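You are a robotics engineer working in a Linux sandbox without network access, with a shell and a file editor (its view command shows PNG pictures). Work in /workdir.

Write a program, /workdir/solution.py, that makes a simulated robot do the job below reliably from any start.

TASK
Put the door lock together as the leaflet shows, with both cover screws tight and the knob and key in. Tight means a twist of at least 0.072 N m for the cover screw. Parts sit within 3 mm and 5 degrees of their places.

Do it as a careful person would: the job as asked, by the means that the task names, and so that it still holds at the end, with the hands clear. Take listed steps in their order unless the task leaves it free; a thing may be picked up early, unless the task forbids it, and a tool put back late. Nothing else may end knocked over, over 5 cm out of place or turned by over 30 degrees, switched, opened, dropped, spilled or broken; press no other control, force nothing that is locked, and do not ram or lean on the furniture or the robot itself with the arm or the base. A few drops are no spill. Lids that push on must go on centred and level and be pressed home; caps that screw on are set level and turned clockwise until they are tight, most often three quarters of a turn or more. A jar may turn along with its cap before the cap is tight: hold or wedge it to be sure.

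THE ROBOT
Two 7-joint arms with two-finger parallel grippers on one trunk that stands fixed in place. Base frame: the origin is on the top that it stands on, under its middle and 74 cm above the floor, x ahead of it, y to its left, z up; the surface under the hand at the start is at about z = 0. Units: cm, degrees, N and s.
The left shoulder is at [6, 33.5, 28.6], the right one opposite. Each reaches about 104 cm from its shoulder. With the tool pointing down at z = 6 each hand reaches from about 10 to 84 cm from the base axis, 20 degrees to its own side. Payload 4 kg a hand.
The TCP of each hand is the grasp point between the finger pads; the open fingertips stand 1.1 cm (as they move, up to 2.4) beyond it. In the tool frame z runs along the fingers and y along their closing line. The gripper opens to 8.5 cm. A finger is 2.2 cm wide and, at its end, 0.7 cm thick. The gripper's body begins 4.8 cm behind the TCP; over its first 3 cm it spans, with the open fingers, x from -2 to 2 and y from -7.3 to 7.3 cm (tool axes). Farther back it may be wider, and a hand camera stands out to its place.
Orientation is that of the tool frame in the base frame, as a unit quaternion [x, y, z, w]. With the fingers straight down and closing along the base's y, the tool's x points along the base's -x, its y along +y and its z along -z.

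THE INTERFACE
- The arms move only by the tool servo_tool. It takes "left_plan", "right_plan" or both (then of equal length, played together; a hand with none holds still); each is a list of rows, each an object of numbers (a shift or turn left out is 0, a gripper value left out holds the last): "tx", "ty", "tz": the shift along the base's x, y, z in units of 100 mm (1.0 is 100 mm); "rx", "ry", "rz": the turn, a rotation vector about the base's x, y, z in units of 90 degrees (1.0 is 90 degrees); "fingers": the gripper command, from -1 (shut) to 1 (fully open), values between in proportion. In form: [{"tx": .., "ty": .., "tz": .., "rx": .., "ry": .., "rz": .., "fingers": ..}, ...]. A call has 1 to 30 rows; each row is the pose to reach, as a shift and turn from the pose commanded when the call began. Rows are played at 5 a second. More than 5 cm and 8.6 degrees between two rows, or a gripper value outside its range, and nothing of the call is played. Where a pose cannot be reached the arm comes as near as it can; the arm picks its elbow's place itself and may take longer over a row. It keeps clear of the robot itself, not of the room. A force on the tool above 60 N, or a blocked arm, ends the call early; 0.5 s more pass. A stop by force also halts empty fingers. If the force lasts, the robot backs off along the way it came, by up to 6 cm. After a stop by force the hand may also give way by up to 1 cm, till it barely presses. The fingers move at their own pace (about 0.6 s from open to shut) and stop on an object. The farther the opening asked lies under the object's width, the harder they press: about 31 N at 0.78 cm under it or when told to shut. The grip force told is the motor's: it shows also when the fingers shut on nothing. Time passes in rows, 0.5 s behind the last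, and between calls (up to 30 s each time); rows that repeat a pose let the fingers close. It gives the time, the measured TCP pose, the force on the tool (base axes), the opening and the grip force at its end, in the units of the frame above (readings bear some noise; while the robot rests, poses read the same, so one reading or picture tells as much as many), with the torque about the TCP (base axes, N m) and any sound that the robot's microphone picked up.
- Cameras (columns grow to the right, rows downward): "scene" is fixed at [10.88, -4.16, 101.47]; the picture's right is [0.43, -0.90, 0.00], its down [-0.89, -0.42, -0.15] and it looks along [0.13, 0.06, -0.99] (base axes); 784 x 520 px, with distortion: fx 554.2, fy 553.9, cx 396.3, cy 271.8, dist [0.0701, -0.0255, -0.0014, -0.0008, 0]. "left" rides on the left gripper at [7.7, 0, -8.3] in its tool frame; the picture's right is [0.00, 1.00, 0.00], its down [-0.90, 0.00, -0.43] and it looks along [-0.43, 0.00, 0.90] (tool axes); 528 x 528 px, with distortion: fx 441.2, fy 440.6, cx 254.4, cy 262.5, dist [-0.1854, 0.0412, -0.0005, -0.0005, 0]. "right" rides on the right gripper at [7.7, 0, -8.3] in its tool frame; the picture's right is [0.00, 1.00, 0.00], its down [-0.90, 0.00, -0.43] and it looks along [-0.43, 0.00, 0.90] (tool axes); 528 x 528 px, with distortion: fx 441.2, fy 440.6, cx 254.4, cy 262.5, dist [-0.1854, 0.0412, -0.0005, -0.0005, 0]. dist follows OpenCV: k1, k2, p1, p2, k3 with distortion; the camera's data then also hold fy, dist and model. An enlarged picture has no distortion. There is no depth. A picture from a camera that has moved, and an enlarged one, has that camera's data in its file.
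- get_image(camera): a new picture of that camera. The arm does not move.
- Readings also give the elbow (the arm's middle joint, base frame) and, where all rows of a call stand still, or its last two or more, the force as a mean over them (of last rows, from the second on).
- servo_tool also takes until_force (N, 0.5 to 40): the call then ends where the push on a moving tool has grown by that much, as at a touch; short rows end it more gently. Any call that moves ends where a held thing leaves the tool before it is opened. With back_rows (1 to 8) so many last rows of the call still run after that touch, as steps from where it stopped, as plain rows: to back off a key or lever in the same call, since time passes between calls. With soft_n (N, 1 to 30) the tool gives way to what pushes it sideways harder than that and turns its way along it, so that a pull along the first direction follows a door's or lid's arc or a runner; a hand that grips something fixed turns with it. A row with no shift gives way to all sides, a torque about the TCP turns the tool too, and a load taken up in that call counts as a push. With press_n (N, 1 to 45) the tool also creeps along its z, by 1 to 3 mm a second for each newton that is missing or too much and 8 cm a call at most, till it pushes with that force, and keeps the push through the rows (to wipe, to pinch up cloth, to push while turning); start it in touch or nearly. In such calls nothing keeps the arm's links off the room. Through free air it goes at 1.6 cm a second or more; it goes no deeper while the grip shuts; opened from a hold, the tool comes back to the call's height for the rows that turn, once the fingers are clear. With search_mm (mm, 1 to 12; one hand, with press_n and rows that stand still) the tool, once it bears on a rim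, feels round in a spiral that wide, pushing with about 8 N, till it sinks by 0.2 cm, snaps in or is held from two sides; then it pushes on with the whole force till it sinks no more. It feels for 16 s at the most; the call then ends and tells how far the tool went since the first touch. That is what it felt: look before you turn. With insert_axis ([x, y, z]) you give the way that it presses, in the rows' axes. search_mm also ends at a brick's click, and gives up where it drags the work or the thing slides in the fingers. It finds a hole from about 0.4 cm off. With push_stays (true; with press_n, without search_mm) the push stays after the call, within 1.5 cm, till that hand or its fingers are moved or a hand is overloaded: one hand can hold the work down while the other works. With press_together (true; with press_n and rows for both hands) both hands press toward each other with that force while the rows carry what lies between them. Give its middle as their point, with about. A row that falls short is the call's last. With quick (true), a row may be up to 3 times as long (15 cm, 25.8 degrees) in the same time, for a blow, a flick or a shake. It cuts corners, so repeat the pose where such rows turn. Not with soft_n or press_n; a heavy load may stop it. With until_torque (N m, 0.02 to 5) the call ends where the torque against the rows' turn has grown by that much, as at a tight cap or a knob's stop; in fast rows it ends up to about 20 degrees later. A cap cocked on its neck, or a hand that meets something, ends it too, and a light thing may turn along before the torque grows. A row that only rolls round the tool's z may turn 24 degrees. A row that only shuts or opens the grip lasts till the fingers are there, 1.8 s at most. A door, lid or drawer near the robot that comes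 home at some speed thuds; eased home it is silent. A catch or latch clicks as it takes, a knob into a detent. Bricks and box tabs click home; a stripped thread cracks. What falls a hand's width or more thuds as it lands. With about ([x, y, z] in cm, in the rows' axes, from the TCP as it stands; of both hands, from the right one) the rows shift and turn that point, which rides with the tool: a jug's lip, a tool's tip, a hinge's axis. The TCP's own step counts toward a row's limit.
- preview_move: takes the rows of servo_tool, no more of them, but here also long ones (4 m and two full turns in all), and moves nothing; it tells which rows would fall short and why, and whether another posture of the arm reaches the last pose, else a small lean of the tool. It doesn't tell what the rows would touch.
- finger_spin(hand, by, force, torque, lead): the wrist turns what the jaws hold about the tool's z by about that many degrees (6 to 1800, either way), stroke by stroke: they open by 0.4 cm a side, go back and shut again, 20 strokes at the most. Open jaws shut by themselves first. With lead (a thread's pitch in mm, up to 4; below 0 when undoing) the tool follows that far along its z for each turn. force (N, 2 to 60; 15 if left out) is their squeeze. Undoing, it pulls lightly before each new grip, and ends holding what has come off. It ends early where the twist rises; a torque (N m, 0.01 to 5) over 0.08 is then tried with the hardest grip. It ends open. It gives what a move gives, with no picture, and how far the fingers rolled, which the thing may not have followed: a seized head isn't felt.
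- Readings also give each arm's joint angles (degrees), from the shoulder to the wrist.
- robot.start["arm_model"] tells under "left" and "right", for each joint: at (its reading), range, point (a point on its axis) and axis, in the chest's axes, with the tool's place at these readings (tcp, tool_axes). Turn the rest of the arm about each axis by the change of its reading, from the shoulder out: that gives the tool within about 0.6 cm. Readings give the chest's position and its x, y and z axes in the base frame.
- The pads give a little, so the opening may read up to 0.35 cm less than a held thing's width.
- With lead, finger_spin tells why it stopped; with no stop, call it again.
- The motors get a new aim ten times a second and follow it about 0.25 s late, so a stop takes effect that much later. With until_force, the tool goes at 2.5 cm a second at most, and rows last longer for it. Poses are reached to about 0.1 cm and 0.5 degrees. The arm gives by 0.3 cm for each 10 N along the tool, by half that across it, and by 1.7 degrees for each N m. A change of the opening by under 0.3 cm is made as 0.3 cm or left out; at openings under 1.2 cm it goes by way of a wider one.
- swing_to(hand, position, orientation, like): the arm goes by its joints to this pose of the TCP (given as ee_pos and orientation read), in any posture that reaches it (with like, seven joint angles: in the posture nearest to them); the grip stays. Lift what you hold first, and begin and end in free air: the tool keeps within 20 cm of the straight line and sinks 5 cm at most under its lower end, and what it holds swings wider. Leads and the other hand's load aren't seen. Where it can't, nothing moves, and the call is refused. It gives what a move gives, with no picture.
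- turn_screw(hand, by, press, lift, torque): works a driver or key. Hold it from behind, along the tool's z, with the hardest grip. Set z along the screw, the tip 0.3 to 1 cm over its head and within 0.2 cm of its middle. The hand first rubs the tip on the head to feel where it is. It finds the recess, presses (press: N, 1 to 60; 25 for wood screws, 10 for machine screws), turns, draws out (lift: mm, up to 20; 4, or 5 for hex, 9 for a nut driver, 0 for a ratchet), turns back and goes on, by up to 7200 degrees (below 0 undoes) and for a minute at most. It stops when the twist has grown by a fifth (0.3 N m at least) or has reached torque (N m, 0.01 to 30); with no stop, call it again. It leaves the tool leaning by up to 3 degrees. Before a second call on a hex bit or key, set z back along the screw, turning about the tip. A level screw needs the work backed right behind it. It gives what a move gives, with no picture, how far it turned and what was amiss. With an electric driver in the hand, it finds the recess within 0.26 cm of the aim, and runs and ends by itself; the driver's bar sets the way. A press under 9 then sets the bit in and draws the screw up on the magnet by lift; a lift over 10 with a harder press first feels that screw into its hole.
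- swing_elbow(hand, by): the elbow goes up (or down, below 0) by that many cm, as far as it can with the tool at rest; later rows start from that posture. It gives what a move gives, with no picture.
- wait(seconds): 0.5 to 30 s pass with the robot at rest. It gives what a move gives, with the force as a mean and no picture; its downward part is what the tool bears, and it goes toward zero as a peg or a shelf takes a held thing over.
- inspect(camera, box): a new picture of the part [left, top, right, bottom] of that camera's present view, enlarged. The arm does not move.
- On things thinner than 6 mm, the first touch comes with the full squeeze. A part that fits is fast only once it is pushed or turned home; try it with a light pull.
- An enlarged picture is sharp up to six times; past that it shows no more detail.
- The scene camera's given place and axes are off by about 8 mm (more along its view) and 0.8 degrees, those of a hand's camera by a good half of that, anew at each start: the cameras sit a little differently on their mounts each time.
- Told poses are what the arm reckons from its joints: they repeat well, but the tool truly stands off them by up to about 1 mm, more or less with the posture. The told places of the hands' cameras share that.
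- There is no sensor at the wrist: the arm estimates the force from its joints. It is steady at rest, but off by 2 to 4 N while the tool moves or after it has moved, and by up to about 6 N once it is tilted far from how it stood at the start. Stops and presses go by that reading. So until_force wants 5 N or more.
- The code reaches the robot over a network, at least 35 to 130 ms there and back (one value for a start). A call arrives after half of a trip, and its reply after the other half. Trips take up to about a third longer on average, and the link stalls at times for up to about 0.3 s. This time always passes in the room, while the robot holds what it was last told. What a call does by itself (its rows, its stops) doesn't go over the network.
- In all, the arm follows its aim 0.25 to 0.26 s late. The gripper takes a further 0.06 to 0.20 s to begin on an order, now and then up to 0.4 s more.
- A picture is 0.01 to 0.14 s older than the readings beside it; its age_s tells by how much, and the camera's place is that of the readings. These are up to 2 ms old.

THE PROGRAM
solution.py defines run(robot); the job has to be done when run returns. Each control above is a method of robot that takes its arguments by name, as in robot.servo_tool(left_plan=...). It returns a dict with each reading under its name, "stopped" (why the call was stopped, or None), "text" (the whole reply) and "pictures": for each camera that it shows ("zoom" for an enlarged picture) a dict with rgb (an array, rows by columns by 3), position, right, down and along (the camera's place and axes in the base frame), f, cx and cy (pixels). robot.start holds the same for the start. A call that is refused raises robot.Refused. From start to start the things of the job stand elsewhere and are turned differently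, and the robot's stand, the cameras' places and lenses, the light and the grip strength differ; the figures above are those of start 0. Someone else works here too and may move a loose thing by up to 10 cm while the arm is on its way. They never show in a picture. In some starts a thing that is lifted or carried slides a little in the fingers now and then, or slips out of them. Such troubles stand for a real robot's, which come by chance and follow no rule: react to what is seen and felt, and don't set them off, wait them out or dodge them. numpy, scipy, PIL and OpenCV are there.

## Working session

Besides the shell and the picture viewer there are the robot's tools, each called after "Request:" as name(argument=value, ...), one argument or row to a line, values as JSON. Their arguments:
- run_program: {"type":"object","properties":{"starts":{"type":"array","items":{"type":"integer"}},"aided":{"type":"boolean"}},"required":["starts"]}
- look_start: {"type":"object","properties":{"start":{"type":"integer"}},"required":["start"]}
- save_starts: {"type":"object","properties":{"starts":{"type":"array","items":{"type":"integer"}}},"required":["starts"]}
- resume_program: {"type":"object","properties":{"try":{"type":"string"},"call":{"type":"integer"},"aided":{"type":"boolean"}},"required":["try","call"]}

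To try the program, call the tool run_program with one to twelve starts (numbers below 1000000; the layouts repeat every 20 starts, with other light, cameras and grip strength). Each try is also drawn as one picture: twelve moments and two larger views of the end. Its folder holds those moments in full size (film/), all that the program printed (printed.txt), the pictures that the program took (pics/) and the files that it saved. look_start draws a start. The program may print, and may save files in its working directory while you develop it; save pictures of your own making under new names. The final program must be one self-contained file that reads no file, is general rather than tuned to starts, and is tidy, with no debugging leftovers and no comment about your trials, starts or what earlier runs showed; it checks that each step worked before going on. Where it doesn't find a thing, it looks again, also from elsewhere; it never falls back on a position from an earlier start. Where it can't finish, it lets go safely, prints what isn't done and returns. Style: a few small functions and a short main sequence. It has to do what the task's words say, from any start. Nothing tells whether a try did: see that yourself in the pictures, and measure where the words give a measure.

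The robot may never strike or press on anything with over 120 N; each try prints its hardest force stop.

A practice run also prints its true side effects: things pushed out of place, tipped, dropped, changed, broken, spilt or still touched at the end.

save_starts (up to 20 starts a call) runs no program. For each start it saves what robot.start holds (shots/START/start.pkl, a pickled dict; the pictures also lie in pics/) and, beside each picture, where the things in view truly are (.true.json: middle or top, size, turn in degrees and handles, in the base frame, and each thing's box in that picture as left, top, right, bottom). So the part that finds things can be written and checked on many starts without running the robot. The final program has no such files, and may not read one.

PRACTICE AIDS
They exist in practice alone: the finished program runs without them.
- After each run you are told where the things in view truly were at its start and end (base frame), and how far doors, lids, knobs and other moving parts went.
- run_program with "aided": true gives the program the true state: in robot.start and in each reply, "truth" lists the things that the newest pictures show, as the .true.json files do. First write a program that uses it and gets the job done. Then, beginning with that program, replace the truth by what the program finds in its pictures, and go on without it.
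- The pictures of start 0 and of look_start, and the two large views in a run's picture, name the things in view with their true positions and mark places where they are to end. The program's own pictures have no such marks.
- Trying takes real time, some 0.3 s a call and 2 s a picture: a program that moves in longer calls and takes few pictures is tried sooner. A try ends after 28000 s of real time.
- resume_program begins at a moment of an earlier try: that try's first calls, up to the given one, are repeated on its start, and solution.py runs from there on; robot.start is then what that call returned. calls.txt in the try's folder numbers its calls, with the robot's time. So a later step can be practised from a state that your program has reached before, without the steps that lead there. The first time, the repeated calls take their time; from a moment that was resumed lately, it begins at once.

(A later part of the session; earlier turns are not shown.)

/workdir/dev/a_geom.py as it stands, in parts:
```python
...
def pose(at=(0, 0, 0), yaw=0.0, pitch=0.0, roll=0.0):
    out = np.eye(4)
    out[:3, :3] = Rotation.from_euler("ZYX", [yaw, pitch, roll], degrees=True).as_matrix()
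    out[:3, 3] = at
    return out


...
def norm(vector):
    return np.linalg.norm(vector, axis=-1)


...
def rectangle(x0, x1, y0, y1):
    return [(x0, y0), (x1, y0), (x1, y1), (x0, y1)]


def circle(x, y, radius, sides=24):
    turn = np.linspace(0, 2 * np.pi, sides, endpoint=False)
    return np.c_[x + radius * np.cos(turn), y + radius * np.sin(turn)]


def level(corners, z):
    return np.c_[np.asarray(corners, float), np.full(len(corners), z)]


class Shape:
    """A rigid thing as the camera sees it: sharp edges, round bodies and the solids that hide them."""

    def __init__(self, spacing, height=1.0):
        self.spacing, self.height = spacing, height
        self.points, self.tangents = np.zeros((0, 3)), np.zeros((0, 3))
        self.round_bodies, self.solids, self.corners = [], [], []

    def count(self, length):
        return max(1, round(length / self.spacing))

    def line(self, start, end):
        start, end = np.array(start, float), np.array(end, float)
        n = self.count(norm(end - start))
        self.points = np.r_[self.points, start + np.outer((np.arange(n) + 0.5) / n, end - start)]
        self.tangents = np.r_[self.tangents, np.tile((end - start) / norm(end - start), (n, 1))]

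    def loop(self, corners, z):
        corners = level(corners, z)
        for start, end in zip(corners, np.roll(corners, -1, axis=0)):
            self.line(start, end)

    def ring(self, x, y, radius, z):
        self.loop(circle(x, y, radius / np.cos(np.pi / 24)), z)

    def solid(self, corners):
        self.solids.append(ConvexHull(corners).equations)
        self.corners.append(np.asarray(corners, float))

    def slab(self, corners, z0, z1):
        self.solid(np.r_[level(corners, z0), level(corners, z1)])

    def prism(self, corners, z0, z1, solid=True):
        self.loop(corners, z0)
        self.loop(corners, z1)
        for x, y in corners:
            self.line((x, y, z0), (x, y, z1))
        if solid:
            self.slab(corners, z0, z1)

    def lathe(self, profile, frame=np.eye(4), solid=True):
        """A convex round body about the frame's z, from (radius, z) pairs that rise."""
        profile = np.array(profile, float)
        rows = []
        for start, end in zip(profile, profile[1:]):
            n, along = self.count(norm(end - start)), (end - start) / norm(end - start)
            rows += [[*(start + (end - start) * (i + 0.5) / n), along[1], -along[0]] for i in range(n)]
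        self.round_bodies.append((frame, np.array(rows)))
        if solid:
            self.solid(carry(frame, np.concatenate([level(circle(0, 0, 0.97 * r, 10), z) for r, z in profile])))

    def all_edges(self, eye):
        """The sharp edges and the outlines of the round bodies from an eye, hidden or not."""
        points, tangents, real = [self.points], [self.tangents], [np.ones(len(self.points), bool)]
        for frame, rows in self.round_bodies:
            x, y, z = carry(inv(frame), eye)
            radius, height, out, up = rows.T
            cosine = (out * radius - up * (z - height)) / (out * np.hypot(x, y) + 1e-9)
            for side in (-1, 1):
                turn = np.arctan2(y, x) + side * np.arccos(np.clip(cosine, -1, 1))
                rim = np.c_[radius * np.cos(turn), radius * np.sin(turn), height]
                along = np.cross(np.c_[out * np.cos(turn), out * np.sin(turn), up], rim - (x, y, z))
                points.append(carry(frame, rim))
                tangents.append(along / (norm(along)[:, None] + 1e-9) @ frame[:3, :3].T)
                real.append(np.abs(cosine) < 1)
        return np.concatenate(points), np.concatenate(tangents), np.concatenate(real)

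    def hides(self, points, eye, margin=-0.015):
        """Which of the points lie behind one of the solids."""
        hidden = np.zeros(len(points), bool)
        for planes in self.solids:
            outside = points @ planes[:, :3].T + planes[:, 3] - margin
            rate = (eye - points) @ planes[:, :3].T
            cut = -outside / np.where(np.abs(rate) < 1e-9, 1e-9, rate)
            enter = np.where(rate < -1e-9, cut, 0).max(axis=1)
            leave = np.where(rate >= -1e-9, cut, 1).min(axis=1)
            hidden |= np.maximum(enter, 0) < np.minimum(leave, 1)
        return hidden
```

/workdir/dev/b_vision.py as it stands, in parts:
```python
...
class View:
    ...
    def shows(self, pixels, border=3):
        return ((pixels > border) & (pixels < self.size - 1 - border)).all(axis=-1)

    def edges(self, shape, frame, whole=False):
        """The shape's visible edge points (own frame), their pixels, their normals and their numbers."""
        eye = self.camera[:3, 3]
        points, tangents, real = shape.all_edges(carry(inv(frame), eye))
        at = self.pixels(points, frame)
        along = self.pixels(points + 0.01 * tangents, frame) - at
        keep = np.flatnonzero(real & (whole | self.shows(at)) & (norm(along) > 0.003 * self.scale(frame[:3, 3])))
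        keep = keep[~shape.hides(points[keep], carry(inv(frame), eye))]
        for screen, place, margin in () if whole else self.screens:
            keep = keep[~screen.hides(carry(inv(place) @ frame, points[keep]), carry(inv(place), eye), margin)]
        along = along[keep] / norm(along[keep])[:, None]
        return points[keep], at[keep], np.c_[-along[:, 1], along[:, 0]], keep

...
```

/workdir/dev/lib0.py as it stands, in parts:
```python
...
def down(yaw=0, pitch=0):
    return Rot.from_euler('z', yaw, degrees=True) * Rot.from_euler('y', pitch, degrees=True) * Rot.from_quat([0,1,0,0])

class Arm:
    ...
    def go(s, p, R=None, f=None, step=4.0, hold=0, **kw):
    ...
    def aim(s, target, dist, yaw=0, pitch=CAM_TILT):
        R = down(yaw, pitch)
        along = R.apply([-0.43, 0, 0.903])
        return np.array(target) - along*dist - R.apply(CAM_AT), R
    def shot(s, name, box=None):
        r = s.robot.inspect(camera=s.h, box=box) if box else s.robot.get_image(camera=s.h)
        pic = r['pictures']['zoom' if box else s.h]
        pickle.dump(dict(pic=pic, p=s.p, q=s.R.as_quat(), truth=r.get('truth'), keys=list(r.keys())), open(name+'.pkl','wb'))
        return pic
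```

View /workdir/tmp/a.png

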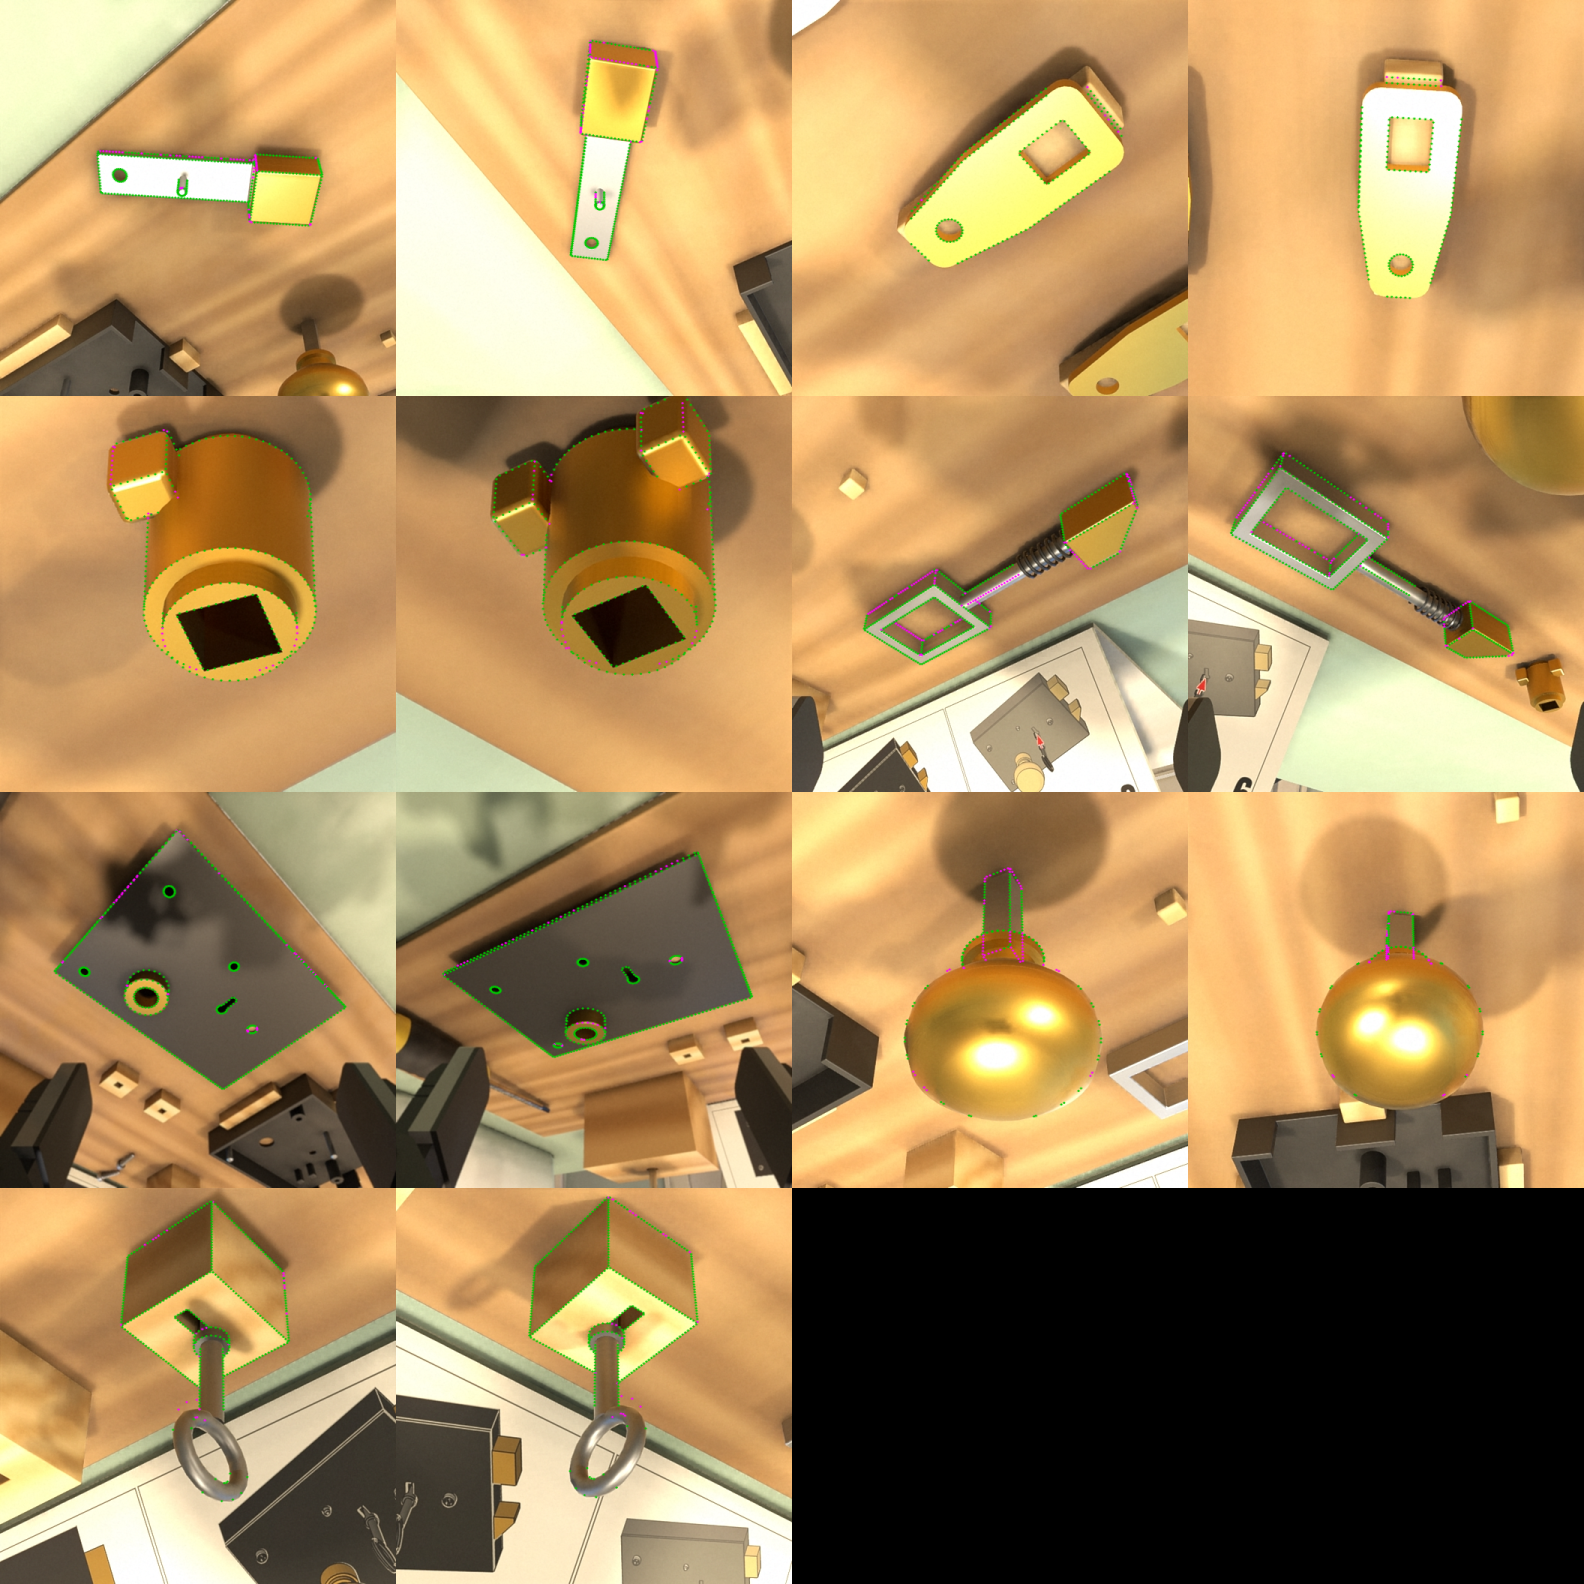

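```bash
cd /workdir
python3 - <<'EOF'
s=open('dev/a_geom.py').read()
i=s.index('class Shape:')
s=s[:i]+'''class Shape:
    """A rigid thing: the sharp edges and round bodies that a camera sees, and the convex solids that it fills."""

    def __init__(self, spacing=1.0, height=1.0):
        self.spacing, self.height = spacing, height
        self.lines, self.tubes = np.zeros((0, 6)), np.zeros((0, 7))
        self.balls, self.solids, self.skin = [], [], np.zeros((0, 3))

    def count(self, length):
        return max(1, round(length / self.spacing))

    def along(self, start, end):
        """Rows of a point and the direction, spread evenly from start to end."""
        start, way = np.array(start, float), np.subtract(end, start)
        n = self.count(norm(way))
        return np.c_[start + np.outer((np.arange(n) + 0.5) / n, way), np.tile(way / norm(way), (n, 1))]

    def line(self, start, end):
        self.lines = np.r_[self.lines, self.along(start, end)]

    def path(self, corners, z):
        for start, end in itertools.pairwise(level(corners, z)):
            self.line(start, end)

    def loop(self, corners, z):
        self.path([*corners, corners[0]], z)

    def ring(self, x, y, radius, z):
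        self.loop(circle(x, y, radius / np.cos(np.pi / 24)), z)

    def solid(self, corners):
        hull = ConvexHull(corners)
        self.solids.append(np.unique(hull.equations.round(6), axis=0))
        pairs = {tuple(sorted(pair)) for face in hull.simplices for pair in itertools.combinations(face, 2)}
        points = np.concatenate([self.skin] + [np.linspace(a, b, 2 + int(norm(b - a) / max(self.spacing, 0.5)))
                                               for a, b in hull.points[list(pairs)]])
        self.skin = points[np.unique((points / max(self.spacing, 0.3)).round(), axis=0, return_index=True)[1]]

    def slab(self, corners, z0, z1):
        self.solid(np.r_[level(corners, z0), level(corners, z1)])

    def prism(self, corners, z0, z1, solid=True):
        self.loop(corners, z0)
        self.loop(corners, z1)
        for x, y in corners:
            self.line((x, y, z0), (x, y, z1))
        if solid:
            self.slab(corners, z0, z1)

    def tube(self, start, end, radius):
        rows = self.along(start, end)
        self.tubes = np.r_[self.tubes, np.c_[rows, np.full(len(rows), radius)]]

    def post(self, x, y, radius, z0, z1, rims=()):
        self.tube((x, y, z0), (x, y, z1), radius)
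        self.slab(circle(x, y, radius, 10), z0, z1)
        for z in rims:
            self.ring(x, y, radius, z)

    def ball(self, centre, radii):
        self.balls.append((np.array(centre, float), np.array(radii, float)))
        rings = [level(circle(0, 0, np.cos(up), 10), np.sin(up)) for up in np.radians([-75, -35, 0, 35, 75])]
        self.solid(centre + np.concatenate(rings) * radii)

    def all_edges(self, eye):
        """Points and directions of the sharp edges and of the round bodies' outlines from an eye, hidden or not."""
        rows = [self.lines]
        centre, axis, radius = self.tubes[:, :3], self.tubes[:, 3:6], self.tubes[:, 6:]
        side = np.cross(axis, eye - centre)
        far = np.maximum(norm(side)[:, None], radius)
        for sign in (-1, 1):
            out = radius / far * np.cross(side, axis) + sign * np.sqrt(1 - (radius / far) ** 2) * side
            rows.append(np.c_[centre + radius / far * out, axis])
        for centre, radii in self.balls:
            toward = (eye - centre) / radii
            first = np.cross(toward, (0.6, 0.8, 0.0))
            axes = np.array([first, np.cross(toward, first)])
            axes *= np.sqrt(1 - norm(toward) ** -2) / norm(axes)[:, None]
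            rim = circle(0, 0, 1, 100)
            rows.append(np.c_[centre + radii * (toward / (toward @ toward) + rim @ axes),
                              (rim[:, ::-1] * (-1, 1)) @ axes * radii / radii.max()])
        rows = np.concatenate(rows)
        return rows[:, :3], rows[:, 3:]

    def hides(self, points, eye, margin=-0.015):
        """Which of the points lie behind one of the solids."""
        hidden = np.zeros(len(points), bool)
        for planes in self.solids:
            outside = points @ planes[:, :3].T + planes[:, 3] - margin
            rate = (eye - points) @ planes[:, :3].T
            cut = -outside / np.where(np.abs(rate) < 1e-9, 1e-9, rate)
            enter = np.where(rate < -1e-9, cut, 0).max(axis=1)
            leave = np.where(rate >= -1e-9, cut, 1).min(axis=1)
            hidden |= np.maximum(enter, 0) < np.minimum(leave, 1)
        return hidden

    def distance(self, points, limit):
        """How near the points come to the solids, told up to the limit."""
        near = points[((points > self.skin.min(axis=0) - limit) & (points < self.skin.max(axis=0) + limit)).all(axis=1)]
        return min((near @ p[:, :3].T + p[:, 3]).max(axis=1).min(initial=limit) for p in self.solids)
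'''
open('dev/a_geom.py','w').write(s)
s=open('dev/b_vision.py').read()
s=s.replace("points, tangents, real = shape.all_edges","points, tangents = shape.all_edges").replace("np.flatnonzero(real & (whole | self.shows(at))","np.flatnonzero((whole | self.shows(at))")
open('dev/b_vision.py','w').write(s)
EOF
cat > dev/c_shapes.py <<'EOF'


# ---------------------------------------------------------------- the lock (z up; the bolts come out toward +y)

FLOOR, RIM, PIN_TOP, PLATE = 0.4, 2.3, 2.9, 0.25
PIVOT, CORNER_PIN, HUB, KEYHOLE = (-2.4, 0.0), (4.2, -6.2), (2.4, -2.7), (0.3, 1.8)
SCREW_HOLES = [(0.0, 4.5), (-3.0, -5.8)]


def case_shape():
    shape = Shape(0.25, 1.5)
    wall = [(-5.5, -7.5), (5.5, -7.5), (5.5, 7.5), (3.38, 7.5), (3.38, 7.21), (5.21, 7.21), (5.21, -7.21),
            (-5.21, -7.21), (-5.21, 7.21), (-3.78, 7.21), (-3.78, 7.5), (-5.5, 7.5)]
    shape.loop(wall, RIM)
    shape.path(wall[3:11], FLOOR)
    for x, y in wall:
        shape.line((x, y, FLOOR), (x, y, RIM))
    shape.prism(rectangle(-1.03, 1.43, 7.21, 7.5), FLOOR, RIM)
    for sides in [(-5.5, -5.21, -7.5, 7.5), (5.21, 5.5, -7.5, 7.5), (-5.5, 5.5, -7.5, -7.21),
                  (-5.5, -3.78, 7.21, 7.5), (3.38, 5.5, 7.21, 7.5)]:
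        shape.slab(rectangle(*sides), 0, RIM)
    shape.slab(rectangle(-5.5, 5.5, -7.5, 7.5), 0, FLOOR)
    shape.ring(*HUB, 0.76, FLOOR)
    shape.ring(*KEYHOLE, 0.38, FLOOR)
    for hole in SCREW_HOLES:
        shape.post(*hole, 0.59, FLOOR, RIM, rims=[RIM])
        shape.ring(*hole, 0.265, RIM)
    for pin in (PIVOT, CORNER_PIN):
        shape.post(*pin, 0.25, FLOOR, PIN_TOP - 0.1)
        shape.ring(*pin, 0.155, PIN_TOP)
    for x in (1.42, 2.87):
        shape.prism(rectangle(x, x + 0.51, 2.95, 3.7), FLOOR, 1.65)
    return shape
EOF
cat > dev/d_arm.py <<'EOF'


# ---------------------------------------------------------------- the arms

PIXEL_MIDDLE = 0.0
DOWN = pose(pitch=180)
CAMERA = np.array([[0, -0.903, -0.43, 7.7], [1, 0, 0, 0], [0, -0.43, 0.903, -8.3], [0, 0, 0, 1]])
CAMERA_TILT = 25.5
EOF
cat > dev/exp4.py <<'EOF'

def run(robot):
    L, Rr = Arm(robot,'left'), Arm(robot,'right')
    cov=[t for t in robot.start['truth'] if t['name']=='lock cover'][0]['centre']
    C = np.array([cov[0]+6, cov[1]+19.5, 2.3])
    Rr.go([30,-50,35], down())
    for A, sg in [(L,1),(Rr,-1)]:
        A.go([*A.p[:2],35])
        for k,(yaw,pitch) in enumerate([(0,25.5),(45,-12),(90,25.5),(90,50),(135,-12),(180,25.5),(90,-12)]):
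            p, R = A.aim(C, 24, sg*yaw, pitch)
            if k==0: A.go([*p[:2],35],R)
            A.go(p,R,hold=2,f=1)
            A.shot(f'{A.h}{k}')
        for k,f in enumerate([1,0,-0.5]):
            A.go(A.p,f=f,hold=4)
            A.shot(f'{A.h}f{k}', [int(254-120-130*(f+1)/2),int(280),int(254+120+130*(f+1)/2),528])
            pickle.dump(A.r[A.h+'_grip_width'],open(f'{A.h}w{k}.pkl','wb'))
        A.go([*A.p[:2],35]); A.go([30,45*sg,35],down())
EOF
cat dev/lib0.py dev/exp4.py > solution.py
```

```text
(no output)
```

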